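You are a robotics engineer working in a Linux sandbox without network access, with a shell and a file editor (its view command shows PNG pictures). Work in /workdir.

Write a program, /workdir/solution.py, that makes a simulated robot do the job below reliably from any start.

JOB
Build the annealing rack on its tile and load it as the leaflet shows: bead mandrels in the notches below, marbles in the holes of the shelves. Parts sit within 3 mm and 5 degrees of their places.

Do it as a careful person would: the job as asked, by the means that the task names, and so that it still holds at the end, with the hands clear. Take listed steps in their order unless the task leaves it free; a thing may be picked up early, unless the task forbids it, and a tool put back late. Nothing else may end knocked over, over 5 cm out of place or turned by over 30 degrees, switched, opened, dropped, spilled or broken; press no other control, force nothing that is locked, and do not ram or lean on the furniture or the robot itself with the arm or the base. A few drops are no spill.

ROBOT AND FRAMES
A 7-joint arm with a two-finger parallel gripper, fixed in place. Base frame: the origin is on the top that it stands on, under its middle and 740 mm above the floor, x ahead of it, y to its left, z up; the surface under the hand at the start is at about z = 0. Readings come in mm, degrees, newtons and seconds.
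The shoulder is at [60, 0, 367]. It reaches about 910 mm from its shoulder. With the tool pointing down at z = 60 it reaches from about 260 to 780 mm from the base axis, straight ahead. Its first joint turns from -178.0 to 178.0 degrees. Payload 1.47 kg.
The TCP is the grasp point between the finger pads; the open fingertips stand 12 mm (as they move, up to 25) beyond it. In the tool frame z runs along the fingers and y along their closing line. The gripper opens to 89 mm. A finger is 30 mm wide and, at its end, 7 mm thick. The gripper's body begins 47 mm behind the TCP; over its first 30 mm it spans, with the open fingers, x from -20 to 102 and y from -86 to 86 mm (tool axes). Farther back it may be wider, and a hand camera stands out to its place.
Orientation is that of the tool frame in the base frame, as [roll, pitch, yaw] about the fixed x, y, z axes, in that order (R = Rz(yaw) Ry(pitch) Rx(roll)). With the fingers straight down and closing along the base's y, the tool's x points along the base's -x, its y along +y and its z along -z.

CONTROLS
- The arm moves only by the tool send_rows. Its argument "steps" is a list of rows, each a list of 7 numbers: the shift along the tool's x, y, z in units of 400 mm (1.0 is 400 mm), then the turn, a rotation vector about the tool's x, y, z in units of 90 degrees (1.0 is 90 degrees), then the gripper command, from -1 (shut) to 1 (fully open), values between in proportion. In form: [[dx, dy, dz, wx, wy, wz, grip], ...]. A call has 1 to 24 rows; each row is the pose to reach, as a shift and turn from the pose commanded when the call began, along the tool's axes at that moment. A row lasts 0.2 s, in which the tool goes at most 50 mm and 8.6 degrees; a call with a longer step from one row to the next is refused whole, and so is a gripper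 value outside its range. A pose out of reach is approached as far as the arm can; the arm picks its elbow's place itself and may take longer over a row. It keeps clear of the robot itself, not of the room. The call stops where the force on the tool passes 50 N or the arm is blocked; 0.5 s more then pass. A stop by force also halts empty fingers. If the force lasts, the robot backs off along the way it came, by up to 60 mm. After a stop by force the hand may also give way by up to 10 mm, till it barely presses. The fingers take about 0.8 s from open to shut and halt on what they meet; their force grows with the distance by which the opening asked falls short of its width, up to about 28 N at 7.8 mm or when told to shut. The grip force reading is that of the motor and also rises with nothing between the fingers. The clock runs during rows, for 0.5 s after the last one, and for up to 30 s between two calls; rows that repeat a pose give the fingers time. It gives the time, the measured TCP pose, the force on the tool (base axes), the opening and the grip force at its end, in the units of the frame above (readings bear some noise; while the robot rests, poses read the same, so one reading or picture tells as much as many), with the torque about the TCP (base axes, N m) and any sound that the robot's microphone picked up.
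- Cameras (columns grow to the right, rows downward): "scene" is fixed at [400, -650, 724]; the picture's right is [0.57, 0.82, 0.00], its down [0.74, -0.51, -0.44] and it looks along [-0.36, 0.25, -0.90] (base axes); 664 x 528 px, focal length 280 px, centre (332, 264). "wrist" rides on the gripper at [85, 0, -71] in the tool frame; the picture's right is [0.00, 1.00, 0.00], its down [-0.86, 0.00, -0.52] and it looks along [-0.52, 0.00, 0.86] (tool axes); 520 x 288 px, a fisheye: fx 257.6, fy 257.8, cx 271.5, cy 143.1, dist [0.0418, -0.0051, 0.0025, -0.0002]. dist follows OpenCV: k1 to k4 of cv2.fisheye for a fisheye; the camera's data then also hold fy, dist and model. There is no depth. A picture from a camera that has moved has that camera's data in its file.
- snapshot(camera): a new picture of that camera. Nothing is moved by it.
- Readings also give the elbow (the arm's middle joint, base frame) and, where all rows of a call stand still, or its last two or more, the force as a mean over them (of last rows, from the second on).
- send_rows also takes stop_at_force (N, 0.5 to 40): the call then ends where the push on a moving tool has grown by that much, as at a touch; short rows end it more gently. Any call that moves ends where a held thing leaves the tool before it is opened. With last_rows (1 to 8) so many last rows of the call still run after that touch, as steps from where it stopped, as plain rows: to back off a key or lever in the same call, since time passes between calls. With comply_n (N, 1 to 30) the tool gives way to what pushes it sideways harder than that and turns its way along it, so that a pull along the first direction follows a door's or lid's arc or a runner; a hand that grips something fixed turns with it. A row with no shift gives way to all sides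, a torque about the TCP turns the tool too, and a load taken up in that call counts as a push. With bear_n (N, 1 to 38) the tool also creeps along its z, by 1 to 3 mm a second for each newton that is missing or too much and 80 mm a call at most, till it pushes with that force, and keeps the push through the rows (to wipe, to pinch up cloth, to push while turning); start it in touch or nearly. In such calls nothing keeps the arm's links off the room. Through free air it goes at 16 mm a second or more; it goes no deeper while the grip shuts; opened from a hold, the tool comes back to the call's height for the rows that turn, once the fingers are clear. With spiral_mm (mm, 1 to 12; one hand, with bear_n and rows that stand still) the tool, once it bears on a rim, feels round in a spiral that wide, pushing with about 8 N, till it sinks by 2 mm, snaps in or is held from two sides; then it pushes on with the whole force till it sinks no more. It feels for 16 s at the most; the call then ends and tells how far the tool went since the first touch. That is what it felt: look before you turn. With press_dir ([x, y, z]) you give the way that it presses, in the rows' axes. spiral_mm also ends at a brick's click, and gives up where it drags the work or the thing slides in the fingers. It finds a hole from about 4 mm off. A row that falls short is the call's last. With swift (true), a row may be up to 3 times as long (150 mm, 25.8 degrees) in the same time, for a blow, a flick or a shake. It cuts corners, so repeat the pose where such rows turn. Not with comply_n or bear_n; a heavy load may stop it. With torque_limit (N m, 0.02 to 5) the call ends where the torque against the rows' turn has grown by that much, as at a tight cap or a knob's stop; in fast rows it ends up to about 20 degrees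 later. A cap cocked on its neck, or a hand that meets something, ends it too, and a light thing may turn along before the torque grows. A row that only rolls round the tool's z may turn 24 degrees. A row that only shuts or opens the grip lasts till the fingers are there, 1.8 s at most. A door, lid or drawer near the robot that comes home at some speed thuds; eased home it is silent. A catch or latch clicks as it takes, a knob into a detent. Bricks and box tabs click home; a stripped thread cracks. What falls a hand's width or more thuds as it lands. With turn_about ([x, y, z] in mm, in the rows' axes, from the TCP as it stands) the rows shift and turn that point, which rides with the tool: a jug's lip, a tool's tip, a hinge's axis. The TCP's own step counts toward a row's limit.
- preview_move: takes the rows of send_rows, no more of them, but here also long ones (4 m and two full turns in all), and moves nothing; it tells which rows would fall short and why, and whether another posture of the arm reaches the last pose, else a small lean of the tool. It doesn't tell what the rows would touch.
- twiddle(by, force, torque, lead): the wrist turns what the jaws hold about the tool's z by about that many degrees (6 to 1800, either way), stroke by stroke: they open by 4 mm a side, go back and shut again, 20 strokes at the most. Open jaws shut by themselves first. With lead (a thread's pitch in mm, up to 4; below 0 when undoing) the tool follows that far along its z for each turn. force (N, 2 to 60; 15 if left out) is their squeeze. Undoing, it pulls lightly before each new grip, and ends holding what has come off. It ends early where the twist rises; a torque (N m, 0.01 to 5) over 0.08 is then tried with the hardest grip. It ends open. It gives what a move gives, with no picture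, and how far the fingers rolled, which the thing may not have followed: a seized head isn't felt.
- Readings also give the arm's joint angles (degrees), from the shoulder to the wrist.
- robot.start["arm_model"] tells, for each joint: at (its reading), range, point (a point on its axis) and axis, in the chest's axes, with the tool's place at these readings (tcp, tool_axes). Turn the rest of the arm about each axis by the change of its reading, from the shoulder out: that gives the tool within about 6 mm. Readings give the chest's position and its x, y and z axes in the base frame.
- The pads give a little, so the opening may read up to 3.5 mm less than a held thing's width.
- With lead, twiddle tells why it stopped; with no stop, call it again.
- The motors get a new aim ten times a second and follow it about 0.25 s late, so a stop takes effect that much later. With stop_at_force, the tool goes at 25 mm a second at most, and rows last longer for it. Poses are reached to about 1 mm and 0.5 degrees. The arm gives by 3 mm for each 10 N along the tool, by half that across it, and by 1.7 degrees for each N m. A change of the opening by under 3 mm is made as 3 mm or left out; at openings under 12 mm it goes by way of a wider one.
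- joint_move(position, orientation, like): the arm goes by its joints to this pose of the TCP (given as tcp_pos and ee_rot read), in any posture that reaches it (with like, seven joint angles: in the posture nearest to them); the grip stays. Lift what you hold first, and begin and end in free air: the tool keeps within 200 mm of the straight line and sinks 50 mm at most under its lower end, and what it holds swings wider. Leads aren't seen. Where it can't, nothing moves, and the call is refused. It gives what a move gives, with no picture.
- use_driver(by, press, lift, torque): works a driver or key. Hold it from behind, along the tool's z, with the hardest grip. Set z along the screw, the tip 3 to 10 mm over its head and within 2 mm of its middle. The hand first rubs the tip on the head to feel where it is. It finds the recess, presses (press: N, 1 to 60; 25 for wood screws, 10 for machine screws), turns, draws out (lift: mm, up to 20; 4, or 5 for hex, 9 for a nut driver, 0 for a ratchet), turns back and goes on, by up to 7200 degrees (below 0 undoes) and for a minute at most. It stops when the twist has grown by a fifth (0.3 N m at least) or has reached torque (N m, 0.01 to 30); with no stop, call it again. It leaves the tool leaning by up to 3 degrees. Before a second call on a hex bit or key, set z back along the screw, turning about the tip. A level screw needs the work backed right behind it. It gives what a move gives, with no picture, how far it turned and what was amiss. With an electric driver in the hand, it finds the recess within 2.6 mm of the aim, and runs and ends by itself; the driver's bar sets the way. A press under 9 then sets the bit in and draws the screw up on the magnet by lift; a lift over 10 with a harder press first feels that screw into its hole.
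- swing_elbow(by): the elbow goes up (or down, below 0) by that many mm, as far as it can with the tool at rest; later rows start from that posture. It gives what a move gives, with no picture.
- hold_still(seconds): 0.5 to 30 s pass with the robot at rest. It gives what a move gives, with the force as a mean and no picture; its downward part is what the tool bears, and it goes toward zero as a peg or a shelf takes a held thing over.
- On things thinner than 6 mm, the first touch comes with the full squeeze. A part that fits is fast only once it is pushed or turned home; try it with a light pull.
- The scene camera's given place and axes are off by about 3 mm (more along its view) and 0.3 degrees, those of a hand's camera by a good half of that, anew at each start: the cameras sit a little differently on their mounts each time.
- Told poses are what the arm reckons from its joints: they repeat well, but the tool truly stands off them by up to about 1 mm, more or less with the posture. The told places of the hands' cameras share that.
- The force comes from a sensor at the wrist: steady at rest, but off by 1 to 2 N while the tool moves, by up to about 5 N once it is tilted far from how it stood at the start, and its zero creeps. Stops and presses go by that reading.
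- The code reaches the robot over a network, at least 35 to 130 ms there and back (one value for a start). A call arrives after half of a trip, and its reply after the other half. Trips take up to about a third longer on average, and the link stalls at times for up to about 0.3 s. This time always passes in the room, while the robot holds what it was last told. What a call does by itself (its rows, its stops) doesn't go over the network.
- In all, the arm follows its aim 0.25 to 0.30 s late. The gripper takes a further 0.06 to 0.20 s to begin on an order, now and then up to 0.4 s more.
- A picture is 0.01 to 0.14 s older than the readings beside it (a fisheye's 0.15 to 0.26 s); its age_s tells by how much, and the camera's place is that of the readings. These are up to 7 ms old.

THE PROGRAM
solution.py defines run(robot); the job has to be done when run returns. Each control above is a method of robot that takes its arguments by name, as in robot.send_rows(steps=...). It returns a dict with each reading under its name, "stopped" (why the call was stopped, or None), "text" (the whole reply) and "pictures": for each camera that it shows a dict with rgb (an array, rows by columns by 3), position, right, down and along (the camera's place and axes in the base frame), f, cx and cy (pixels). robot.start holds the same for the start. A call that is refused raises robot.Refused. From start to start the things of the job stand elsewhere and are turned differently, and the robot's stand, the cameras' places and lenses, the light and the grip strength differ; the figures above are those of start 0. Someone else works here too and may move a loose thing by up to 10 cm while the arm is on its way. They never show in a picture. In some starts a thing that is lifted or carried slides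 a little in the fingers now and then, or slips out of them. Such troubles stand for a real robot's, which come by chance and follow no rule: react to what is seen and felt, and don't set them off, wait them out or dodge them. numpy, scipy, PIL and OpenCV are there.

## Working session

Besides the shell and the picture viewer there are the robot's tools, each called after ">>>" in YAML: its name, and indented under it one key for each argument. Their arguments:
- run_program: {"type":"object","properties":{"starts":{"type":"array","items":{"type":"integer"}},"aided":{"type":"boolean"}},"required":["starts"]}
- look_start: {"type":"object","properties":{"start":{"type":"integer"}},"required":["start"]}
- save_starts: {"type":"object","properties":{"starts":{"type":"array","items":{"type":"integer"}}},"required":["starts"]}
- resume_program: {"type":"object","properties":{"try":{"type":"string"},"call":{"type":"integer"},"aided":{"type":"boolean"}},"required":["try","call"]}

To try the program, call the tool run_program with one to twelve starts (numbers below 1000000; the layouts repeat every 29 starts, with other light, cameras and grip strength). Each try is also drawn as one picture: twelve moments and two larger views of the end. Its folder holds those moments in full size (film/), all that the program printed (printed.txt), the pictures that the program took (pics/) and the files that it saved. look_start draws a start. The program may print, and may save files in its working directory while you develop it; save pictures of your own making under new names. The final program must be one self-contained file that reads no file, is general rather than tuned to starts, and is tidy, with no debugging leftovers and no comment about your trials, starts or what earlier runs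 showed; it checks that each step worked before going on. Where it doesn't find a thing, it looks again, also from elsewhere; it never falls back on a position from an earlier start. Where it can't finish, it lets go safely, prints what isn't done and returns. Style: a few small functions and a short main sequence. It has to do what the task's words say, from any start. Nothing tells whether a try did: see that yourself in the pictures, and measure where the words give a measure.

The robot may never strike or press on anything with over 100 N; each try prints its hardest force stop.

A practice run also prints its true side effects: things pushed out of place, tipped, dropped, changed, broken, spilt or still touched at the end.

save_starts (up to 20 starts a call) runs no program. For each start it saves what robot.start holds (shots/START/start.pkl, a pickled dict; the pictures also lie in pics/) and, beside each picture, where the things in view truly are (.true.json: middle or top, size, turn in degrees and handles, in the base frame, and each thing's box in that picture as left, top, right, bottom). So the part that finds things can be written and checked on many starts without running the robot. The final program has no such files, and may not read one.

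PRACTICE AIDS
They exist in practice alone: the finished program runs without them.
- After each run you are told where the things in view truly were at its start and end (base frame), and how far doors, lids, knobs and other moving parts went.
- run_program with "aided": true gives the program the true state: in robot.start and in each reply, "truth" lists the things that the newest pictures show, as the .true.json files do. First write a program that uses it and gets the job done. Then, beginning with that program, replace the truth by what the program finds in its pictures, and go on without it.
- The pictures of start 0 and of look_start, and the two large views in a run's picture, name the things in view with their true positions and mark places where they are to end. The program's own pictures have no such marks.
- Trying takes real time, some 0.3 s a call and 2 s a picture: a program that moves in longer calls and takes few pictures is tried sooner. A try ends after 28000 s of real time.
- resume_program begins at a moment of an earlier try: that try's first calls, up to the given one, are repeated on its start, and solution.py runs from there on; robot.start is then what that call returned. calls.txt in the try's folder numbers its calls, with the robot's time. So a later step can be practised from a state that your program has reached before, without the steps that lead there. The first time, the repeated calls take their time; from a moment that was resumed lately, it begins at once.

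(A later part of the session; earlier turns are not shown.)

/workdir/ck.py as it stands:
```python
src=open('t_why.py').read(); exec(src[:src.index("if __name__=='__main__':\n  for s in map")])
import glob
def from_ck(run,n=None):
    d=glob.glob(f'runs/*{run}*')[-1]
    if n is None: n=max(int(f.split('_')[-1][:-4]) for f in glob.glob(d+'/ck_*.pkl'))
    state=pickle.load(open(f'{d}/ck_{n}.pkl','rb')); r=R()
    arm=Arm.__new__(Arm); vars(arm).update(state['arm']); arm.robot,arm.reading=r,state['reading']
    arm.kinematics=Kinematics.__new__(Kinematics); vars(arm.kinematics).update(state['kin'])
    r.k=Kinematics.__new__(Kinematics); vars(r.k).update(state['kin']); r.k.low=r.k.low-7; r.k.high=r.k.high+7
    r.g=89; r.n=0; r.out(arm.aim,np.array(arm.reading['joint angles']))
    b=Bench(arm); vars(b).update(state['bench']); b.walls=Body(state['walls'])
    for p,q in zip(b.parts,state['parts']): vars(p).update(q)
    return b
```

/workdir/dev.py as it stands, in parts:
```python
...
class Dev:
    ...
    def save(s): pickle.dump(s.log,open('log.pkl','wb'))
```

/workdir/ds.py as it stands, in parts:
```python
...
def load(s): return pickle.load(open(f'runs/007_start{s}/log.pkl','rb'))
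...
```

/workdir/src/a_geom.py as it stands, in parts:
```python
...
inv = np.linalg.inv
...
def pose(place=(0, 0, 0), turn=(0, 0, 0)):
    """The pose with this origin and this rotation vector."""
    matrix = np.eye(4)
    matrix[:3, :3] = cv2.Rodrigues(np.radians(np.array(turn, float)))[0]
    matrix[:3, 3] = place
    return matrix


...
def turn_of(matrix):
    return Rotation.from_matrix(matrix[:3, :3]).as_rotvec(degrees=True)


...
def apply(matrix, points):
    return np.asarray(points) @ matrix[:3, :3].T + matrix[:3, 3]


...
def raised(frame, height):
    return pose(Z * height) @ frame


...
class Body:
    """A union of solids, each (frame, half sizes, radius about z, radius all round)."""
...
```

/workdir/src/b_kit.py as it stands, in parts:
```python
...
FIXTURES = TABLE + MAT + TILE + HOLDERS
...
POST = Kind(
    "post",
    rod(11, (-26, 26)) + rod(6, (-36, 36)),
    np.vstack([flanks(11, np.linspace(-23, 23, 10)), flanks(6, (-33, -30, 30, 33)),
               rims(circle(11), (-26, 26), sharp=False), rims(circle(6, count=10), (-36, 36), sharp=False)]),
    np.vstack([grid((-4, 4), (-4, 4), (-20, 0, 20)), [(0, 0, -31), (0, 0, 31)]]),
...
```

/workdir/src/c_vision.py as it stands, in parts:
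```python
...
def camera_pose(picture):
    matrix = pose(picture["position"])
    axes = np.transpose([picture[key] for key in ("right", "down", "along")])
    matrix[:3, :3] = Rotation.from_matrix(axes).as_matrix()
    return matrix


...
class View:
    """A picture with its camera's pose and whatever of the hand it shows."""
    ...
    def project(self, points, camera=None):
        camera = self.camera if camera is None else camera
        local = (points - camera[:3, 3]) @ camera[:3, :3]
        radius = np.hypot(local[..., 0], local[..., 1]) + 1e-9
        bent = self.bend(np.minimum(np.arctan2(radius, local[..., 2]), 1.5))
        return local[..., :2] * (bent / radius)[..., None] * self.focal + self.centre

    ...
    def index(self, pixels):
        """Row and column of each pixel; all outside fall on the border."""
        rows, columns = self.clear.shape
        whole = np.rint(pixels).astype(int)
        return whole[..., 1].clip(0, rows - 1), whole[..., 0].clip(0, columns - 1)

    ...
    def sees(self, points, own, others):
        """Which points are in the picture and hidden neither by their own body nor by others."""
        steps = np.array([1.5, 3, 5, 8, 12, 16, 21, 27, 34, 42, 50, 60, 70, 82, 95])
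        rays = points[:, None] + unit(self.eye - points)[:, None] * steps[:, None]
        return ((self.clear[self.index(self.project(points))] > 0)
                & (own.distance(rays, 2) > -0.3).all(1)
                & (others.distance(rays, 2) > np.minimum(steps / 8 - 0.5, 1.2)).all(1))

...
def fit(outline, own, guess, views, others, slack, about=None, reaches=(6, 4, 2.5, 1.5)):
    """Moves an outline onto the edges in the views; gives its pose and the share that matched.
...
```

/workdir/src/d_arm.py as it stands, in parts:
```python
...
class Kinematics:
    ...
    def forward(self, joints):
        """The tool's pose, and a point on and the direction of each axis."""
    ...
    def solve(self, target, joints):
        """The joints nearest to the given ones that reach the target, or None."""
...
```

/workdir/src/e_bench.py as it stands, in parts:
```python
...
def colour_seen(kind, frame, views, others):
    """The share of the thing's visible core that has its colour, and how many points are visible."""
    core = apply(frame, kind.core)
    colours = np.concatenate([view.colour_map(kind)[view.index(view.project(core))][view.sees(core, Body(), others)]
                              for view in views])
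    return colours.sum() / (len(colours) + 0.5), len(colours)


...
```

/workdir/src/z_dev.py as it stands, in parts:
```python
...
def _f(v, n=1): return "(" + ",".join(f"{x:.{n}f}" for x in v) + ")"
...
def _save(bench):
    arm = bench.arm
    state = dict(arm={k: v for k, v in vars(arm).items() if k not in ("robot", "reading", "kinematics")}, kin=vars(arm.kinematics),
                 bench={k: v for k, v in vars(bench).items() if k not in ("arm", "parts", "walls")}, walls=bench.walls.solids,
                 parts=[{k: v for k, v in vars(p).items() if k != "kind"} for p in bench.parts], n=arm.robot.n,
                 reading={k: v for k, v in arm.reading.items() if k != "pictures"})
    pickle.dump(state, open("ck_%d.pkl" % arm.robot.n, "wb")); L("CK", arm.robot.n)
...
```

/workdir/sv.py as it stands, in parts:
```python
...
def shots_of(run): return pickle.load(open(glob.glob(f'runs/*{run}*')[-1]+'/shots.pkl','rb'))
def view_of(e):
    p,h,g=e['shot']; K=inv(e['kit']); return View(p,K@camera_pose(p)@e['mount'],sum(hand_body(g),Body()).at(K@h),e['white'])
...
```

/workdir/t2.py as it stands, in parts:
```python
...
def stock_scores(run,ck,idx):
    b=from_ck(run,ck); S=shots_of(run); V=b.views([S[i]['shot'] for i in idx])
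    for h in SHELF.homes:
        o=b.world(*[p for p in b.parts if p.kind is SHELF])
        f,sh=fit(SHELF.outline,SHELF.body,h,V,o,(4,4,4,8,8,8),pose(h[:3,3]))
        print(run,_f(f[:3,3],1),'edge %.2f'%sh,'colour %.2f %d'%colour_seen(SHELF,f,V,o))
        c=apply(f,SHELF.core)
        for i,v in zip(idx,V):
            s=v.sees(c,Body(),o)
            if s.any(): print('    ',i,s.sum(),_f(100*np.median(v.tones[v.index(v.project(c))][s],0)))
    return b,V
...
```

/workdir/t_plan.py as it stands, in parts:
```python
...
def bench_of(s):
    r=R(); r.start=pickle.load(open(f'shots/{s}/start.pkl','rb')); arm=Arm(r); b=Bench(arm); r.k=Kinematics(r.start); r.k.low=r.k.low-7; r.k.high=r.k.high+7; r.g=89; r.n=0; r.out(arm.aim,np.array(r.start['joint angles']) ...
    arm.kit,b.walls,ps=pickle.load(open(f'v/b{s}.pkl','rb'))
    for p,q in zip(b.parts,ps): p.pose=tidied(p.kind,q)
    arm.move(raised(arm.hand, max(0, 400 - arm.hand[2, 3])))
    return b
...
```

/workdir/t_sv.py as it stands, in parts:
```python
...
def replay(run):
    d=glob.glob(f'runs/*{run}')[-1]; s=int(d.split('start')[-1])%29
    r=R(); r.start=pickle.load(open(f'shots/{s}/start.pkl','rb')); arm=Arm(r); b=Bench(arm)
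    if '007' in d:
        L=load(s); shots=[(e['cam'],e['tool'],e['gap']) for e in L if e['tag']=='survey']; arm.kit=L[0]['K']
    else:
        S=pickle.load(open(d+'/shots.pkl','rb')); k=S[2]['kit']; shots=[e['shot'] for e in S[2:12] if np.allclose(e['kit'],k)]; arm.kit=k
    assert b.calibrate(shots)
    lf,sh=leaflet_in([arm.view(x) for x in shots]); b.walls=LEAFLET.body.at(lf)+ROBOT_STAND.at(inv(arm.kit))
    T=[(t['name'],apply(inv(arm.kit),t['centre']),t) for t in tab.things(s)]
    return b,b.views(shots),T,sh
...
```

```bash
cd /workdir && export OMP_NUM_THREADS=1 OPENBLAS_NUM_THREADS=1 && cat > t3.py <<'E'
exec(open('ck.py').read())
b=from_ck('017_start11',287); arm=b.arm; K=arm.kinematics
print('base',_f(inv(arm.kit)[:3,3]),_f(turn_of(inv(arm.kit))))
for q in ([-32,-4,-21,172,-58,-16,21],[-26,-4,-28,172,-61,-16,23]):
    q=np.array(q,float); T,P,A=K.forward(q); print([_f(p) for p in apply(inv(arm.kit),P)])
    q2=K.solve(arm.kit@raised(inv(arm.kit)@T,100),q); print(q2)
    if q2 is not None: T,P,A=K.forward(q2); print([_f(p) for p in apply(inv(arm.kit),P)])
print(K.low,K.high)
E
python t3.py; cat pl.py | head -30; python tab.py | grep "^S" | cut -c1-110
```

```text
base (490,287,0) (0,-0,-135)
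['(448,245,367)', '(448,245,367)', '(468,249,659)', '(416,257,663)', '(271,269,343)', '(271,269,343)', '(193,193,285)']
[ -37.28066283  -14.18269942   -5.34959869  145.38162056 -158.61291267
  -27.7409757   134.91079841]
['(448,245,367)', '(448,245,367)', '(519,254,651)', '(468,252,664)', '(160,235,496)', '(160,235,496)', '(193,193,385)']
['(448,245,367)', '(448,245,367)', '(467,251,659)', '(415,260,663)', '(271,272,343)', '(271,272,343)', '(196,193,284)']
[ -32.55490284  -14.54287086   -9.59919662  145.7851363  -160.08275364
  -27.81789079  136.53694927]
['(448,245,367)', '(448,245,367)', '(520,260,651)', '(469,258,664)', '(162,234,495)', '(162,234,495)', '(196,193,384)']
[-167. -108. -167.   27. -167.  -87. -167.] [167. 110. 167. 172. 167. 170. 167.]
import pickle,numpy as np,cv2
from PIL import Image
from rect import proj
def pl(c,o,u,v,ur,vr,s=4,g=10,gam=.7):
    U,V=np.meshgrid(np.arange(ur[0],ur[1],1/s),np.arange(vr[1],vr[0],-1/s))
    P=np.array(o,float)+U[...,None]*np.array(u)+V[...,None]*np.array(v)
    uv=proj(c,P).astype(np.float32); im=cv2.remap(c['rgb'],uv[...,0],uv[...,1],cv2.INTER_CUBIC)
    im=(255*(im/255.)**gam).astype(np.uint8)
    for a in range(int(np.ceil(ur[0]/g)*g),ur[1],g):
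        for b in range(int(np.ceil(vr[0]/g)*g),vr[1],g):
            cv2.circle(im,(int((a-ur[0])*s),int((vr[1]-b)*s)),1,(0,255,255) if a%(5*g) and b%(5*g) else (255,0,0),-1)
    cv2.putText(im,f'{ur}{vr}',(2,12),0,.45,(255,255,0),1)
    return im
def sheet(ims,W,name):
    S=Image.new('RGB',(W,3000)); x=y=h=0
    for im in ims:
        if x+im.shape[1]>W: x=0;y+=h+4;h=0
        S.paste(Image.fromarray(im),(x,y)); x+=im.shape[1]+4; h=max(h,im.shape[0])
    S.crop((0,0,W,y+h)).save(name)
X,Y,Z=np.eye(3)
if __name__=='__main__':
  C=pickle.load(open('cams4.pkl','rb'))
  sheet([pl(C[9],[222,-20,0],Y,Z,(-85,85),(5,65),5),
       pl(C[7],[216,-20,25],Y,X,(-85,85),(-25,25),4),
       pl(C[5],[70,-180,33],X,Y,(-70,70),(-22,22),5),
       pl(C[10],[114,-155,0],Y,Z,(-50,50),(5,50),5),
       pl(C[8],[169,-49,0],X,Z,(-25,25),(5,100),4),
       pl(C[8],[0,0,28],X,Y,(55,240),(-135,20),3),
       pl(C[11],[0,0,14],X,Y,(-330,330),(50,130),2.2),
       pl(C[5],[0,0,14],X,Y,(0,260),(-240,-190),3),
S0 o=[ 360. -287.] a=0.0 base=(-360, 287) tcp=(-309, -112, 290) yaw=180 cam=(40, -363, 724) n=16
S1 o=[ 514. -108.] a=135.0 base=(440, 287) tcp=(274, -185, 276) yaw=45 cam=(-197, 358, 564) n=16
S2 o=[ 479. -144.] a=135.1 base=(441, 236) tcp=(256, -123, 362) yaw=45 cam=(616, -506, 564) n=16
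S3 o=[443. -38.] a=135.0 base=(340, 287) tcp=(-19, -5, 339) yaw=45 cam=(538, -222, 724) n=16
S4 o=[490. 237.] a=180.0 base=(490, 237) tcp=(79, 25, 341) yaw=0 cam=(90, -263, 564) n=16
S5 o=[ 479. -144.] a=135.1 base=(441, 236) tcp=(105, -83, 314) yaw=45 cam=(758, -153, 564) n=16
S6 o=[ 237. -490.] a=90.0 base=(490, 237) tcp=(74, 280, 296) yaw=90 cam=(-160, 17, 724) n=16
S7 o=[479. -73.] a=135.1 base=(390, 287) tcp=(284, -237, 347) yaw=45 cam=(-246, 358, 564) n=16
S8 o=[ 287. -440.] a=90.0 base=(440, 287) tcp=(48, 284, 316) yaw=90 cam=(-210, -113, 564) n=16
S9 o=[ 514. -179.] a=135.0 base=(490, 237) tcp=(85, 305, 281) yaw=45 cam=(667, -505, 724) n=16
S10 o=[ 514. -108.] a=135.0 base=(440, 287) tcp=(408, -146, 315) yaw=45 cam=(511, -349, 564) n=16
S11 o=[ 549. -144.] a=135.0 base=(490, 287) tcp=(70, 92, 322) yaw=45 cam=(794, -328, 724) n=16
S12 o=[ 514. -108.] a=135.0 base=(440, 287) tcp=(194, -104, 350) yaw=45 cam=(744, -328, 564) n=16
S13 o=[ 479. -144.] a=135.1 base=(441, 236) tcp=(-13, 279, 354) yaw=45 cam=(864, -259, 724) n=16
S14 o=[ 549. -144.] a=135.0 base=(490, 287) tcp=(58, 255, 352) yaw=45 cam=(-146, 357, 564) n=16
S15 o=[ 514. -108.] a=135.0 base=(440, 287) tcp=(156, -78, 286) yaw=45 cam=(758, -102, 564) n=16
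S16 o=[ 237. -390.] a=90.0 base=(390, 237) tcp=(365, -225, 324) yaw=90 cam=(-260, -163, 724) n=16
S17 o=[ 479. -214.] a=135.0 base=(490, 187) tcp=(-22, 269, 287) yaw=45 cam=(808, -202, 724) n=16
S18 o=[ 237. -390.] a=90.0 base=(390, 237) tcp=(11, 119, 260) yaw=90 cam=(-260, 17, 724) n=16
S19 o=[ 443. -108.] a=135.0 base=(390, 237) tcp=(-56, 113, 348) yaw=45 cam=(588, -272, 724) n=16
S20 o=[ 237. -490.] a=90.0 base=(490, 237) tcp=(376, -212, 333) yaw=90 cam=(-160, -163, 564) n=16
S21 o=[440. 287.] a=180.0 base=(440, 287) tcp=(183, -72, 288) yaw=0 cam=(220, -363, 564) n=16
S22 o=[ 514. -108.] a=135.0 base=(440, 287) tcp=(338, -237, 353) yaw=45 cam=(758, -102, 724) n=16
S23 o=[ 514. -108.] a=135.0 base=(440, 287) tcp=(410, -221, 320) yaw=45 cam=(758, -102, 564) n=16
S24 o=[ 460. -187.] a=0.0 base=(-460, 187) tcp=(-218, -142, 299) yaw=180 cam=(-60, -463, 724) n=16
S25 o=[ 287. -440.] a=90.0 base=(440, 287) tcp=(27, 152, 362) yaw=90 cam=(940, -113, 724) n=16
S26 o=[ 514. -108.] a=135.0 base=(440, 287) tcp=(222, -121, 314) yaw=45 cam=(617, -455, 564) n=16
S27 o=[ 514. -108.] a=135.0 base=(440, 287) tcp=(31, 310, 358) yaw=45 cam=(617, -455, 724) n=16
S28 o=[ 237. -390.] a=90.0 base=(390, 237) tcp=(-60, 175, 302) yaw=90 cam=(-110, -163, 564) n=16
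S29 o=[ 360. -287.] a=0.0 base=(-360, 287) tcp=(99, 231, 267) yaw=-180 cam=(-310, -363, 724) n=16
S30 o=[ 514. -108.] a=135.0 base=(440, 287) tcp=(140, 2, 348) yaw=45 cam=(511, -349, 724) n=16
S31 o=[ 479. -144.] a=135.1 base=(441, 236) tcp=(165, -136, 361) yaw=45 cam=(864, -259, 724) n=16
S32 o=[443. -38.] a=135.0 base=(340, 287) tcp=(-21, 259, 261) yaw=45 cam=(517, -456, 564) n=16
S33 o=[490. 237.] a=180.0 base=(490, 237) tcp=(29, 183, 356) yaw=0 cam=(440, -263, 564) n=16
S34 o=[ 479. -144.] a=135.1 base=(441, 236) tcp=(383, -203, 268) yaw=45 cam=(-196, 308, 564) n=16
```

```bash
cd /workdir && export OMP_NUM_THREADS=1 OPENBLAS_NUM_THREADS=1 && cat > t3.py <<'E'
exec(open('ck.py').read())
from PIL import Image
ims=[]
for s in (11,0,4,6,16,24,3,17,21,25,1,13):
    b=bench_of(s); arm=b.arm; st=pickle.load(open(f'shots/{s}/start.pkl','rb')); pic=st['pictures']['scene']
    v=View(pic,inv(arm.kit)@camera_pose(pic))
    xs=np.arange(-900,900,4.); ys=np.arange(700,-400,-4.)
    P=np.stack(list(np.meshgrid(xs,ys))+[np.zeros((len(ys),len(xs)))],-1)
    uv=v.project(P).astype(np.float32); im=cv2.remap(pic['rgb'],uv[...,0],uv[...,1],cv2.INTER_LINEAR); im=(255*(im/255.)**.7).astype(np.uint8)
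    for y in (300,400,500,-283): im[int((700-y)/4),::6]=(255,0,0)
    for x in (-600,0,600): im[::6,int((x+900)/4)]=(0,255,0)
    cv2.putText(im,f'S{s}',(2,14),0,.5,(255,255,0),1); ims.append(im)
Image.fromarray(np.vstack([np.hstack(ims[i:i+3]) for i in range(0,12,3)])).save('v/a.png')
E
python t3.py
```

```text
(no output)
```

View /workdir/v/a.png

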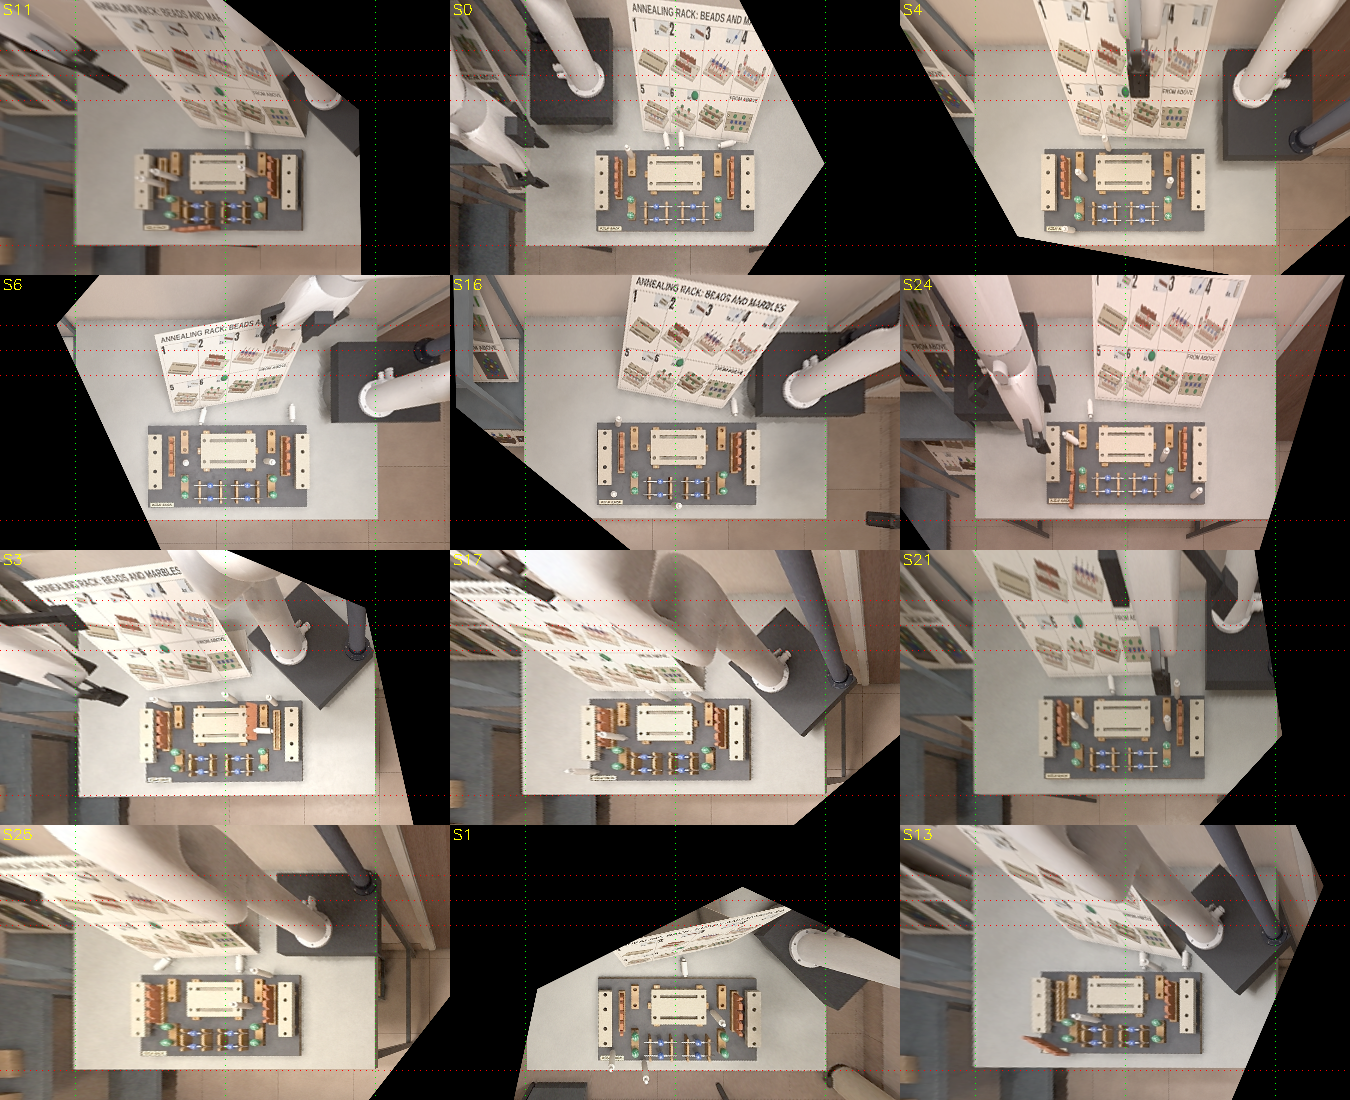

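```bash
cd /workdir && sed -n '280,290p' runs/017_start11/log.txt | cut -c1-200; sed -n '246,256p' runs/017_start11/calls.txt; grep -nE "^(MOVE|STOCK|  !!)|locate .*score 0.[0-4]" runs/017_start3/log.txt | cut -c1-250 | head -40;  grep -nE "^(MOVE rest|STOCK|  !!)" runs/017_start12/log.txt | cut -c1-250 | head
```

```text
    jaws 0 21.6 25.7 F (-0.5,0.2,0.5)
    t420 move (100.2,119.6,56.3)hd-88 ln-25 err (0.2,-0.3,0.3) (-0.0,0.2,-0.1) F (-0.1,0.2,-0.3) gap 21.6  
    t422 move (100.4,119.3,176.6)hd-88 ln-25 err (0.8,0.0,0.1) (0.0,0.0,0.0) F (-0.1,0.3,-0.5) gap 21.6  
  !! travel it found no way there; nothing moved
  !! travel it found no way there; nothing moved
  !! put it found no way there; nothing moved
    t427 move (-18.3,16.9,825.0)hd-90 ln18 err (0.1,0.1,0.2) (-0.1,0.0,0.1) F (-0.1,0.2,-0.3) gap 21.6  
    t433 move (100.2,119.4,66.2)hd-88 ln-25 err (-0.4,0.4,-0.3) (-0.1,-0.0,-0.1) F (-0.2,-0.1,-0.1) gap 21.6  
    t433 travel (100.2,119.4,66.2)hd-88 ln-25 via z66 [-10, 24, -6, 138, -35, 36, -32]
    t434 move (100.2,119.4,56.2)hd-88 ln-25 err (-0.1,0.1,0.1) (-0.1,-0.0,-0.1) F (-0.4,0.2,-0.4) gap 21.6  
    t439 move (100.2,119.4,27.2)hd-88 ln-25 err (-0.5,-0.1,4.0) (-0.1,-0.0,-0.1) F (-0.3,0.4,0.6) gap 21.6 STOP20 
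246 413.7 s send_rows
247 417.2 s send_rows
248 418.6 s send_rows
249 420.3 s send_rows
250 421.9 s send_rows
251 424.9 s joint_move
252 427.4 s send_rows
253 429.5 s joint_move
254 432.8 s send_rows
255 434.0 s send_rows
256 438.6 s send_rows
17:STOCK re(-217,-20,35)t90 re(119,12,29)t33 ma(-70,-130,33) ma(-70,-180,33) ma(70,-130,33) ma(70,-180,33) po(53,95,50)t0 po(212,84,50)t0 po(167,-23,29)t83 po(-205,80,50)t0 sh(-278,-40,32) sh(278,-40,32) ma(-166,-105,37) ma(-166,-165,37) ma(166,-105,
19:MOVE rest (-217,-20,35) -> (0,40,37) w 12 cost 0.7 (-216.6,-19.9,59.3)hd-90 ln0 (-0.0,40.0,61.3)hd180 ln-0 cpu 47
52:MOVE post (167,-23,29) -> (440,-150,36) w 22 cost 15.6 (136.2,-22.8,53.0)hd180 ln-38 (435.0,-131.2,69.5)hd-75 ln45 cpu 117
80:MOVE rest (119,12,29) -> (380,-110,6) w 36 cost 22.3 (132.9,-36.2,50.9)hd89 ln0 (380.0,-62.0,32.9)hd-90 ln0 cpu 137
90:  !! take the rest is not well in the fingers
95:  !! travel it found no way there; nothing moved
96:  !! travel it found no way there; nothing moved
113:STOCK re* re(117,12,30)t152 ma(-70,-130,33) ma(-70,-180,33) ma(70,-130,33) ma(70,-180,33) po(53,95,50)t0 po(211,84,50)t0 po(441,-149,36)t0 po(-204,80,50)t0 sh(-278,-40,32) sh(278,-40,32) ma(-165,-105,37) ma(-166,-165,37) ma(166,-105,37) ma(166,-1
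115:MOVE rest (117,12,30) -> (440,-30,70) w 36 cost 32.0 (124.7,-31.4,53.4)hd71 ln24 (464.3,-30.0,114.0)hd0 ln-60 cpu 165
126:  !! travel there is no clear way
127:  !! travel there is no clear way
128:  !! put there is no clear way
136:  !! travel there is no clear way
137:  !! travel there is no clear way
138:  !! travel there is no clear way
139:  !! travel there is no clear way
156:STOCK re* re(117,12,30)t27 ma(-70,-130,33) ma(-70,-180,33) ma(70,-130,33) ma(70,-180,33) po(53,95,50)t0 po(212,84,50)t0 po(442,-150,36)t0 po(-204,80,50)t0 sh(-278,-40,32) sh(278,-40,32) ma(-166,-105,37) ma(-166,-165,37) ma(166,-105,37) ma(166,-16
158:MOVE rest (117,12,30) -> (380,-30,70) w 36 cost 35.8 (124.7,-31.4,53.4)hd71 ln24 (404.3,-30.0,114.0)hd0 ln-60 cpu 189
169:  !! travel there is no clear way
170:  !! travel there is no clear way
171:  !! put there is no clear way
179:  !! travel there is no clear way
180:  !! travel there is no clear way
181:  !! travel there is no clear way
182:  !! travel there is no clear way
199:STOCK re* re(126,11,26)t158 ma(-70,-130,33) ma(-70,-180,33) ma(70,-130,33) ma(70,-180,33) po(53,95,50)t0 po(212,84,50)t0 po(442,-150,36)t0 po(-204,80,50)t0 sh(-278,-40,32) sh(278,-40,32) ma(-166,-105,37) ma(-166,-165,37) ma(166,-105,37) ma(166,-1
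201:MOVE rest (126,11,26) -> (440,-70,6) w 36 cost 19.9 (132.7,-37.0,48.9)hd87 ln0 (392.0,-70.0,30.6)hd0 ln0 cpu 218
228:MOVE rest (441,-70,6) -> (380,-10,70) w 36 cost 18.5 (427.3,-69.9,30.3)hd-0 ln30 (380.0,-34.3,84.0)hd-90 ln-60 cpu 228
255:MOVE rest (380,-11,70) -> (0,-40,37) w 12 cost 15.3 (408.5,-11.2,81.2)hd179 ln60 (-11.2,-40.0,65.4)hd180 ln-30 cpu 229
282:MOVE mandrel (-70,-130,33) -> (-54,0,46) w 20 cost 0.4 (-70.1,-130.1,49.8)hd180 ln0 (-54.0,-0.0,62.8)hd-90 ln-0 cpu 230
310:MOVE mandrel (-70,-180,33) -> (-18,0,46) w 20 cost 1.4 (-70.0,-180.1,49.8)hd180 ln-0 (-18.0,-0.0,62.8)hd-90 ln-0 cpu 231
338:MOVE mandrel (70,-130,33) -> (18,0,46) w 20 cost 1.8 (69.8,-130.0,49.8)hd180 ln0 (18.0,-0.0,62.8)hd-90 ln-0 cpu 232
366:MOVE mandrel (70,-180,33) -> (54,0,46) w 20 cost 1.4 (70.0,-179.9,49.8)hd-180 ln-0 (54.0,-0.0,62.8)hd-90 ln-0 cpu 233
394:MOVE post (442,-150,36) -> (-91,40,56) w 22 cost 0.2 (441.6,-149.5,62.3)hd-75 ln-0 (-91.0,40.0,82.3)hd180 ln0 cpu 236
426:MOVE post (-204,80,50) -> (91,40,56) w 22 cost 0.2 (-204.3,79.7,76.3)hd-165 ln-0 (91.0,40.0,82.3)hd180 ln0 cpu 240
429:    locate post (-203.6,80.0,50.2) d (0.6,0.3,0.2) (0.3,-0.7,-0.3) score 0.21 shot 63
430:  !! take the post is not where it was
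451:STOCK re* re* ma* ma* ma* ma* po(53,95,50)t0 po(211,84,50)t0 po* po(-205,80,50)t0 sh(-278,-40,32) sh(278,-40,32) ma(-166,-105,37) ma(-166,-165,37) ma(166,-105,37) ma(166,-165,37)
453:MOVE post (-205,80,50) -> (91,40,56) w 22 cost 0.6 (-204.7,79.7,76.3)hd-150 ln-0 (91.0,40.0,82.3)hd-165 ln0 cpu 278
456:    locate post (-203.7,79.9,50.2) d (1.0,0.2,0.2) (0.4,-0.6,0.1) score 0.46 shot 73
17:STOCK re(-84,-234,18)t90 re(217,-20,35)t90 ma(-70,-130,33) ma(-70,-180,33) ma(70,-130,33) ma(70,-180,33) po(242,148,11)t90 po(-225,-146,25)t90 po(-139,12,50)t0 po(228,-183,50)t0 sh(-278,-40,32) sh(278,-40,32) ma(-166,-104,37) ma(-167,-165,37) ma(1
19:MOVE rest (217,-20,35) -> (0,40,37) w 12 cost 0.6 (216.9,-19.9,59.3)hd-90 ln0 (-0.0,40.0,61.3)hd180 ln-0 cpu 48
53:MOVE rest (-84,-234,18) -> (0,-40,37) w 12 cost 1.8 (-84.4,-233.8,46.3)hd180 ln0 (-0.0,-40.0,65.3)hd180 ln-0 cpu 49
64:  !! take the rest is not well in the fingers
82:STOCK re(-84,-234,18)t90 re* ma(-70,-130,33) ma(-70,-180,33) ma(70,-130,33) ma(70,-180,33) po(242,148,11)t90 po(-225,-146,25)t90 po(-139,12,50)t0 po(228,-183,50)t0 sh(-278,-40,32) sh(278,-40,32) ma(-166,-104,37) ma(-166,-165,37) ma(166,-105,37) ma
84:MOVE rest (-84,-234,18) -> (0,-40,37) w 12 cost 3.2 (-120.4,-233.7,46.3)hd180 ln0 (-36.0,-40.0,65.3)hd180 ln-0 cpu 61
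445:STOCK re* re* ma* ma* ma* ma* po* po* po* po* sh(-278,-40,32) sh(278,-40,32) ma(-166,-104,37) ma(-167,-165,37) ma(166,-105,37) ma(166,-165,37)
618:STOCK re* re* ma* ma* ma* ma* po* po* po* po* sh* sh* ma* ma* ma* ma*
```

```bash
cd /workdir && sed -n '53,68p' runs/017_start12/log.txt | cut -c1-200; echo; sed -n '80,97p;115,141p' runs/017_start3/log.txt | cut -c1-180
```

```text
MOVE rest (-84,-234,18) -> (0,-40,37) w 12 cost 1.8 (-84.4,-233.8,46.3)hd180 ln0 (-0.0,-40.0,65.3)hd180 ln-0 cpu 49
    t104 move (1.2,40.2,121.3)hd-179 ln0 err (0.2,0.1,0.4) (0.0,0.0,0.0) F (0.6,0.3,-0.8) gap 89.0  
    t108 move (-84.4,-233.8,101.3)hd180 ln0 err (0.6,0.3,-0.2) (-0.1,-0.1,-0.2) F (0.2,-0.2,-0.7) gap 89.0  
    t108 travel (-84.4,-233.8,101.3)hd180 ln0 via z101 [0, 58, 0, 66, 0, 56, 45]
    shot 11
    locate rest (-83.7,-233.4,17.7) d (0.8,0.4,-0.3) (-0.1,-0.5,-0.1) score 0.73 shot 11
    jaws 30 30.4 0.1 F (0.2,-0.2,-0.7)
    t113 move (-83.7,-233.4,86.3)hd180 ln0 err (-0.3,0.0,-0.2) (-0.1,-0.0,-0.1) F (0.3,0.1,-0.5) gap 30.4  
    t116 move (-83.7,-233.4,46.3)hd180 ln0 err (0.2,-0.1,0.1) (-0.1,-0.1,-0.1) F (0.3,-0.0,-0.6) gap 30.4  
    jaws 0 12.2 27.9 F (0.4,-0.0,0.5)
    t119 move (-83.7,-233.4,71.3)hd180 ln0 err (0.2,0.1,-1.3) (-0.1,-0.1,-0.2) F (0.2,0.2,-0.2) gap 0.0 STOP4: the held thing left the tool; the commanded pose is now the measured one 
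  !! take the rest is not well in the fingers
    jaws 30 30.1 0.0 F (0.4,0.1,-0.5)
    t123 move (-83.5,-233.2,125.0)hd179 ln-0 err (-0.0,0.2,0.1) (0.1,-0.0,0.1) F (0.3,0.3,-0.7) gap 30.1  
    jaws 89 88.3 0.0 F (0.4,0.1,-0.2)
    t126 travel (-43.0,-209.9,149.7)hd-150 ln25 via z150 [5, 34, -5, 111, -21, 12, 36]

MOVE rest (119,12,29) -> (380,-110,6) w 36 cost 22.3 (132.9,-36.2,50.9)hd89 ln0 (380.0,-62.0,32.9)hd-90 ln0 cpu 137
    t198 move (434.7,-129.8,187.0)hd-75 ln46 err (0.2,0.2,0.5) (0.1,-0.0,0.1) F (0.3,0.3,0.1) gap 88.7  
    t207 move (162.9,-36.7,97.0)hd89 ln0 err (0.2,0.4,0.4) (-0.0,0.0,0.0) F (0.1,0.4,-0.1) gap 88.7  
    t207 travel (162.9,-36.7,97.0)hd89 ln0 via z97 [32, 7, 0, 158, -78, 33, -118]
    shot 14
    locate rest (121.2,11.7,27.9) d (2.0,-0.5,-0.7) (-0.2,-1.7,1.7) score 0.73 shot 14
    jaws 46 45.6 0.1 F (0.2,0.4,-0.1)
    t211 move (156.5,-36.0,84.9)hd90 ln0 err (0.1,0.7,0.4) (0.1,0.1,-0.2) F (0.2,0.5,0.1) gap 45.6  
    t215 move (135.7,-36.2,50.8)hd90 ln0 err (0.3,0.0,-0.1) (0.1,0.1,-0.1) F (-0.1,0.4,0.1) gap 45.6  
    jaws 0 0.0 20.9 F (0.4,0.0,1.0)
  !! take the rest is not well in the fingers
    jaws 46 45.9 0.1 F (-0.1,0.3,0.1)
    t221 move (164.3,-35.9,97.7)hd90 ln0 err (1.6,0.2,1.6) (0.1,0.1,-0.2) F (-0.0,0.3,0.1) gap 45.9  
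    jaws 89 88.4 0.0 F (-0.1,0.4,0.2)
    t224 move (165.9,-35.8,139.2)hd90 ln0 err (2.0,-0.6,1.4) (-0.0,0.0,0.1) F (0.1,0.4,0.1) gap 88.4  
  !! travel it found no way there; nothing moved
  !! travel it found no way there; nothing moved
    t243 travel (80.5,35.2,149.7)hd-30 ln25 via z150 [-11, -2, -3, 153, 31, 46, -143]
MOVE rest (117,12,30) -> (440,-30,70) w 36 cost 32.0 (124.7,-31.4,53.4)hd71 ln24 (464.3,-30.0,114.0)hd0 ln-60 cpu 165
    t315 move (150.0,-33.8,102.2)hd71 ln24 err (-0.1,0.8,-0.7) (0.2,-0.1,-0.2) F (-0.2,1.1,-0.1) gap 88.4  
    t315 travel (150.0,-33.8,102.2)hd71 ln24 via z102 [107, 52, -67, 139, 28, 53, 161]
    shot 23
    locate rest (116.8,11.5,30.2) d (0.1,-1.0,-0.0) (0.3,0.7,-0.0) score 0.76 shot 23
    jaws 46 45.9 0.1 F (-0.2,0.9,-0.1)
    t319 move (144.0,-34.3,88.2)hd71 ln24 err (-0.0,0.1,-0.2) (0.2,0.2,-0.1) F (-0.2,0.6,-0.2) gap 45.9  
    t323 move (125.1,-32.6,53.0)hd71 ln24 err (0.4,0.3,-0.5) (0.2,0.2,-0.2) F (0.1,0.5,-0.5) gap 45.6  
    jaws 0 36.0 27.9 F (-0.1,0.6,0.4)
    t326 move (125.1,-32.6,78.0)hd71 ln24 err (-0.3,0.1,-0.5) (0.0,0.2,-0.2) F (0.2,0.5,-1.4) gap 36.0  
    t328 move (124.8,-32.5,237.5)hd70 ln24 err (0.3,0.2,0.2) (-0.0,0.0,0.1) F (0.1,0.6,-1.1) gap 36.0  
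  !! travel there is no clear way
  !! travel there is no clear way
  !! put there is no clear way
    t335 move (125.0,-32.2,77.8)hd71 ln24 err (-0.2,0.5,-0.3) (0.1,0.3,-0.2) F (-0.0,0.4,-1.2) gap 36.0  
    t340 move (125.0,-32.2,48.8)hd71 ln24 err (-0.2,0.2,4.5) (0.1,0.3,-0.1) F (1.3,1.0,0.7) gap 36.0 STOP19 
    t340 move (125.5,-32.0,52.0)hd71 ln24 err (-0.6,-0.1,1.2) (0.1,0.4,-0.1) F (1.0,1.3,2.9) gap 36.0  
    lowered 0.5 F (1.0,1.3,2.9)
    jaws 46 46.2 0.0 F (-0.2,0.5,-0.2)
    t345 move (151.5,-34.4,100.5)hd71 ln24 err (-0.3,0.6,0.4) (0.1,0.3,-0.1) F (-0.4,0.6,-0.4) gap 46.2  
    jaws 89 88.4 0.0 F (-0.2,0.6,-0.4)
  !! travel there is no clear way
  !! travel there is no clear way
  !! travel there is no clear way
  !! travel there is no clear way
    t349 move (151.3,-33.9,220.2)hd71 ln24 err (-0.4,0.1,0.1) (-0.2,-0.1,0.0) F (-0.1,0.4,-0.2) gap 88.4  
    t356 move (116.8,-35.6,149.7)hd90 ln25 err (-0.5,-0.0,-0.4) (0.1,0.2,-0.1) F (-0.2,0.5,-0.6) gap 88.4  
```

```bash
cd /workdir && export OMP_NUM_THREADS=1 OPENBLAS_NUM_THREADS=1 && sed -e 's/np.arange(-900,900,4.); ys=np.arange(700,-400,-4.)/np.arange(-1800,1800,8.); ys=np.arange(900,-1300,-8.)/; s/np.zeros((len(ys),len(xs)))/np.full((len(ys),len(xs)),-740.)/; s/int((700-y)\/4)/int((900-y)\/8)/; s/int((x+900)\/4)/int((x+1800)\/8)/; s/for x in (-600,0,600)/for x in (-1000,-600,0,600,1000)/; s/for y in (300,400,500,-283)/for y in (520,0,-283)/; s/for s in (11,0,4,6,16,24,3,17,21,25,1,13)/for s in (11,0,4,6,16,24,3,17,21,25,1,13)/' t3.py > t4.py; cat > t3.py <<'E'
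exec(open('ck.py').read())
from PIL import Image
ims=[]
for s in (11,0,4,6,16,24,3,17,21,25,1,13):
    b=bench_of(s); arm=b.arm; st=pickle.load(open(f'shots/{s}/start.pkl','rb')); pic=st['pictures']['scene']
    v=View(pic,inv(arm.kit)@camera_pose(pic))
    xs=np.arange(-1800,1800,8.); ys=np.arange(900,-1300,-8.)
    P=np.stack(list(np.meshgrid(xs,ys))+[np.full((len(ys),len(xs)),-740.)],-1)
    uv=v.project(P).astype(np.float32); im=cv2.remap(pic['rgb'],uv[...,0],uv[...,1],cv2.INTER_LINEAR); im=(255*(im/255.)**.7).astype(np.uint8)
    for y in (520,0,-283): im[int((900-y)/8),::6]=(255,0,0)
    for x in (-1000,-600,0,600,1000): im[::6,int((x+1800)/8)]=(0,255,0)
    cv2.putText(im,f'S{s}',(2,14),0,.5,(255,255,0),1); ims.append(im)
Image.fromarray(np.vstack([np.hstack(ims[i:i+3]) for i in range(0,12,3)])).save('v/a.png')
E
python t3.py
```

```text
(no output)
```

View /workdir/v/a.png

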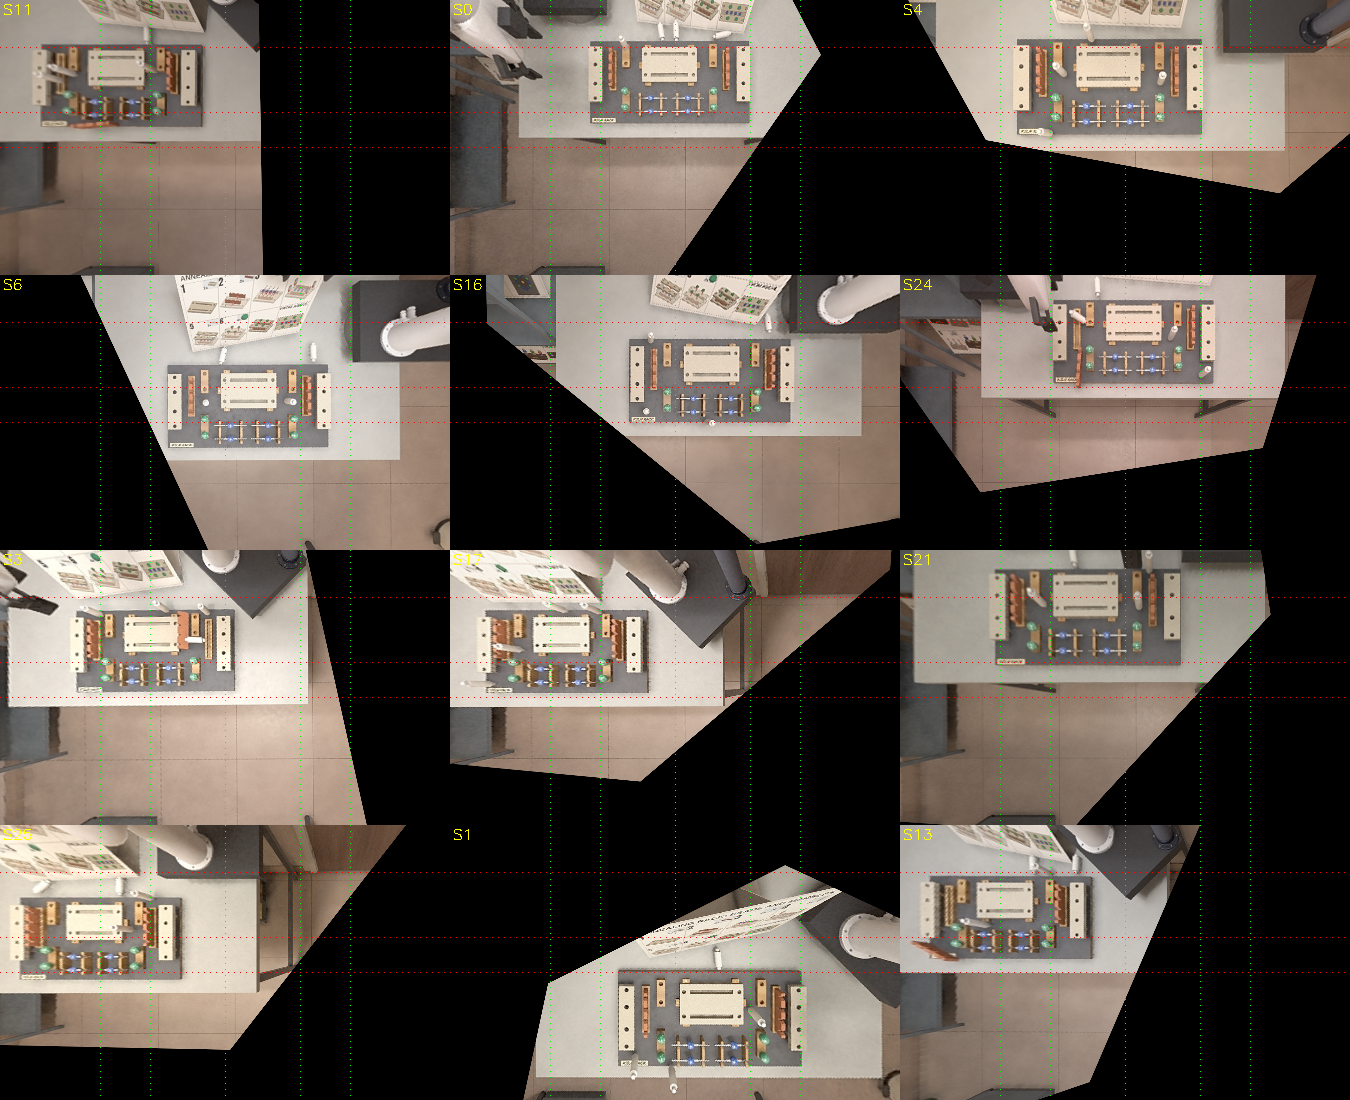

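```bash
cd /workdir && export OMP_NUM_THREADS=1 OPENBLAS_NUM_THREADS=1; cat sv.py | head -40; grep -hE "^    locate (post|rest|shelf|marble|mandrel)" runs/017*/log.txt | awk '{k=$2; s=$(NF-2); n[k]++; t[k]+=s; if(s<0.5) l[k]=l[k]" "s} END{for(k in n) print k,n[k],t[k]/n[k],l[k]}'; grep -E "^    locate (post|rest|shelf|marble|mandrel).*score 0.[0-3]" runs/017*/log.txt | cut -c1-150
```

```text
# sv.py run shot... : pictures with the fits drawn
exec(open('ds.py').read())
import glob
from pl import sheet
def shots_of(run): return pickle.load(open(glob.glob(f'runs/*{run}*')[-1]+'/shots.pkl','rb'))
def view_of(e):
    p,h,g=e['shot']; K=inv(e['kit']); return View(p,K@camera_pose(p)@e['mount'],sum(hand_body(g),Body()).at(K@h),e['white'])
KN={k.name:k for k in PARTS}
if __name__=='__main__':
    S=shots_of(sys.argv[1]); ims=[]; sc=2 if len(sys.argv)<=4 else 1.5 if len(sys.argv)<=8 else 1
    for i in sys.argv[2:]:
        e=S[int(i)]; v=view_of(e)
        im=draw(v,[(TILE_OUTLINE if n=='tile' else KN[n].outline,f,(0,255,255) if n=='tile' else (255,0,0)) for n,f,g in e['fits']],sc); cv2.putText(im,i,(5,20),0,.6,(255,255,0),2); ims.append(im)
    sheet(ims,1045 if sc==2 else 1580,'v/a.png')
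shelf 24 0.802083 
rest 36 0.69 
marble 48 0.570625  0.43 0.47 0.43 0.46 0.46 0.44 0.44 0.46 0.46 0.47 0.46 0.47 0.49
mandrel 48 0.591042  0.49 0.49 0.41
post 80 0.566875  0.47 0.42 0.48 0.38 0.40 0.40 0.31 0.44 0.45 0.42 0.38 0.21 0.46 0.49 0.18 0.39 0.44 0.45 0.41
runs/017_start12/log.txt:    locate post (-139.7,12.1,50.3) d (-1.1,0.2,0.3) (-0.3,0.5,-0.7) score 0.38 shot 34
runs/017_start12/log.txt:    locate post (439.3,-175.4,10.2) d (-0.7,-5.4,-0.2) (0.1,-0.7,1.8) score 0.31 shot 48
runs/017_start13/log.txt:    locate post (87.5,144.1,11.0) d (-0.3,-0.9,-0.0) (0.2,0.0,-0.4) score 0.38 shot 38
runs/017_start3/log.txt:    locate post (-203.6,80.0,50.2) d (0.6,0.3,0.2) (0.3,-0.7,-0.3) score 0.21 shot 63
runs/017_start3/log.txt:    locate post (211.6,84.5,50.6) d (0.1,0.9,0.6) (-0.7,0.7,0.3) score 0.18 shot 79
runs/017_start3/log.txt:    locate post (211.5,84.4,50.7) d (0.0,0.8,0.7) (-0.6,0.7,0.2) score 0.39 shot 88
```

```bash
cd /workdir && export OMP_NUM_THREADS=1 OPENBLAS_NUM_THREADS=1 && python sv.py 017_start3 63 79 && cat > t3.py <<'E'
exec(open('ck.py').read()); src=open('sv.py').read(); exec(src[src.index('import glob'):src.index('if __name__')])
for run in ('017_start3','017_start12','017_start13'):
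  S=shots_of(run); print(run,_f(S[-1]['white']*100))
  for i,e in enumerate(S):
    for n,f,g in e['fits']:
        if n=='post' and 'held' not in e:
            v=view_of(e); c=apply(f,POST.core); s=v.sees(c,Body(),FIXTURES); T=v.tones[v.index(v.project(c))][s]
            sh=fit(POST.outline,POST.body,f,[v],FIXTURES,(4,4,1,3,3,6),pose(f[:3,3]))[1]
            print('  ',i,_f(f[:3,3]),'edge %.2f'%sh,'col %.2f'%colour_seen(POST,f,[v],FIXTURES)[0],_f(100*np.percentile(T,15,0)),_f(100*np.median(T,0)),_f(100*np.percentile(T,85,0)))
E
python t3.py
```

```text
017_start3 (10,10,-15)
   11 (166,-23,29) edge 0.70 col 0.90 (-55,-5,3) (19,0,6) (42,3,9)
   13 (441,-148,36) edge 0.68 col 0.97 (-17,-5,3) (6,-4,8) (18,0,9)
   60 (441,-149,36) edge 0.64 col 0.93 (-44,-1,-0) (-32,2,1) (-27,4,4)
   62 (-91,40,56) edge 0.59 col 0.88 (-61,3,-4) (-52,5,-1) (-44,8,2)
   63 (-204,80,50) edge 0.70 col 0.30 (-82,3,-8) (-70,6,-3) (-55,9,1)
   73 (-204,80,50) edge 0.75 col 0.60 (-72,1,-7) (-57,7,-4) (-43,9,2)
   75 (91,40,56) edge 0.76 col 0.86 (-58,1,-0) (-48,6,2) (-28,7,6)
   76 (54,94,50) edge 0.58 col 0.93 (-54,-1,0) (-41,1,3) (-36,2,4)
   78 (-91,-40,56) edge 0.67 col 0.73 (-69,3,-5) (-58,6,-3) (-41,7,-0)
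   79 (212,85,51) edge 0.60 col 0.29 (-71,5,-9) (-66,9,-5) (-59,10,0)
   88 (212,84,51) edge 0.62 col 0.56 (-69,5,-7) (-60,7,-5) (-55,9,1)
   90 (91,-40,56) edge 0.80 col 0.46 (-96,2,-5) (-70,7,-1) (-36,11,2)
017_start12 (-8,12,-22)
   34 (-140,12,50) edge 0.68 col 0.56 (-44,1,-8) (-23,6,-5) (-14,10,1)
   36 (-90,40,56) edge 0.58 col 0.91 (-41,1,-4) (-30,5,-2) (-12,7,4)
   37 (228,-183,50) edge 0.77 col 0.97 (-8,-0,2) (1,2,2) (8,3,7)
   39 (92,40,56) edge 0.61 col 0.96 (-35,-2,1) (-18,2,2) (-5,3,6)
   40 (242,148,10) edge 0.78 col 0.83 (-33,-4,2) (-14,-3,8) (-2,1,10)
   42 (440,-168,36) edge 0.63 col 0.80 (-28,3,-5) (-17,5,-3) (-11,6,-1)
   43 (439,-169,36) edge 0.65 col 0.97 (-8,-3,3) (-3,0,5) (8,2,8)
   45 (-91,-39,56) edge 0.49 col 0.80 (-39,3,-4) (-30,4,-1) (-16,6,-1)
   46 (-225,-146,25) edge 0.81 col 0.82 (-39,-0,-1) (-19,1,1) (-10,2,3)
   48 (439,-175,10) edge 0.76 col 0.97 (8,-4,3) (18,-2,7) (22,0,8)
   49 (440,-179,10) edge 0.67 col 0.97 (23,0,3) (23,0,3) (23,0,3)
   51 (440,-110,36) edge 0.60 col 0.75 (-27,2,-3) (-17,3,-2) (-9,5,-1)
   52 (440,-110,36) edge 0.70 col 0.97 (-3,-2,4) (2,0,5) (7,1,7)
   54 (91,-40,56) edge 0.64 col 0.90 (-45,3,-3) (-29,5,-1) (-17,7,3)
017_start13 (9,9,-13)
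   26 (-79,-92,50) edge 0.65 col 0.85 (-59,6,-5) (-43,7,-4) (-35,8,-2)
   28 (-91,40,56) edge 0.56 col 0.91 (-59,3,-4) (-52,6,-2) (-39,9,2)
   29 (149,112,36) edge 0.73 col 0.97 (-53,-3,2) (-35,0,3) (-12,2,7)
   31 (91,40,56) edge 0.60 col 0.89 (-59,0,1) (-48,3,3) (-32,5,6)
   32 (253,146,11) edge 0.70 col 0.83 (-69,-4,1) (-39,-3,8) (-31,2,9)
   34 (439,-169,37) edge 0.54 col 0.95 (-49,5,-5) (-41,6,-3) (-30,8,-2)
   35 (439,-169,36) edge 0.67 col 0.97 (-31,-1,-0) (-19,1,2) (-10,2,6)
   37 (-91,-40,56) edge 0.47 col 0.86 (-58,3,-5) (-54,5,-3) (-38,7,0)
   38 (88,144,11) edge 0.41 col 0.97 (-38,-2,4) (-31,-1,6) (-26,-0,7)
   40 (441,-111,36) edge 0.56 col 0.91 (-43,-5,4) (-12,-4,8) (15,-1,10)
   41 (440,-110,36) edge 0.68 col 0.97 (-23,-1,1) (-14,0,3) (-7,1,6)
   43 (90,-40,56) edge 0.66 col 0.81 (-65,4,-2) (-54,5,0) (-41,7,2)
```

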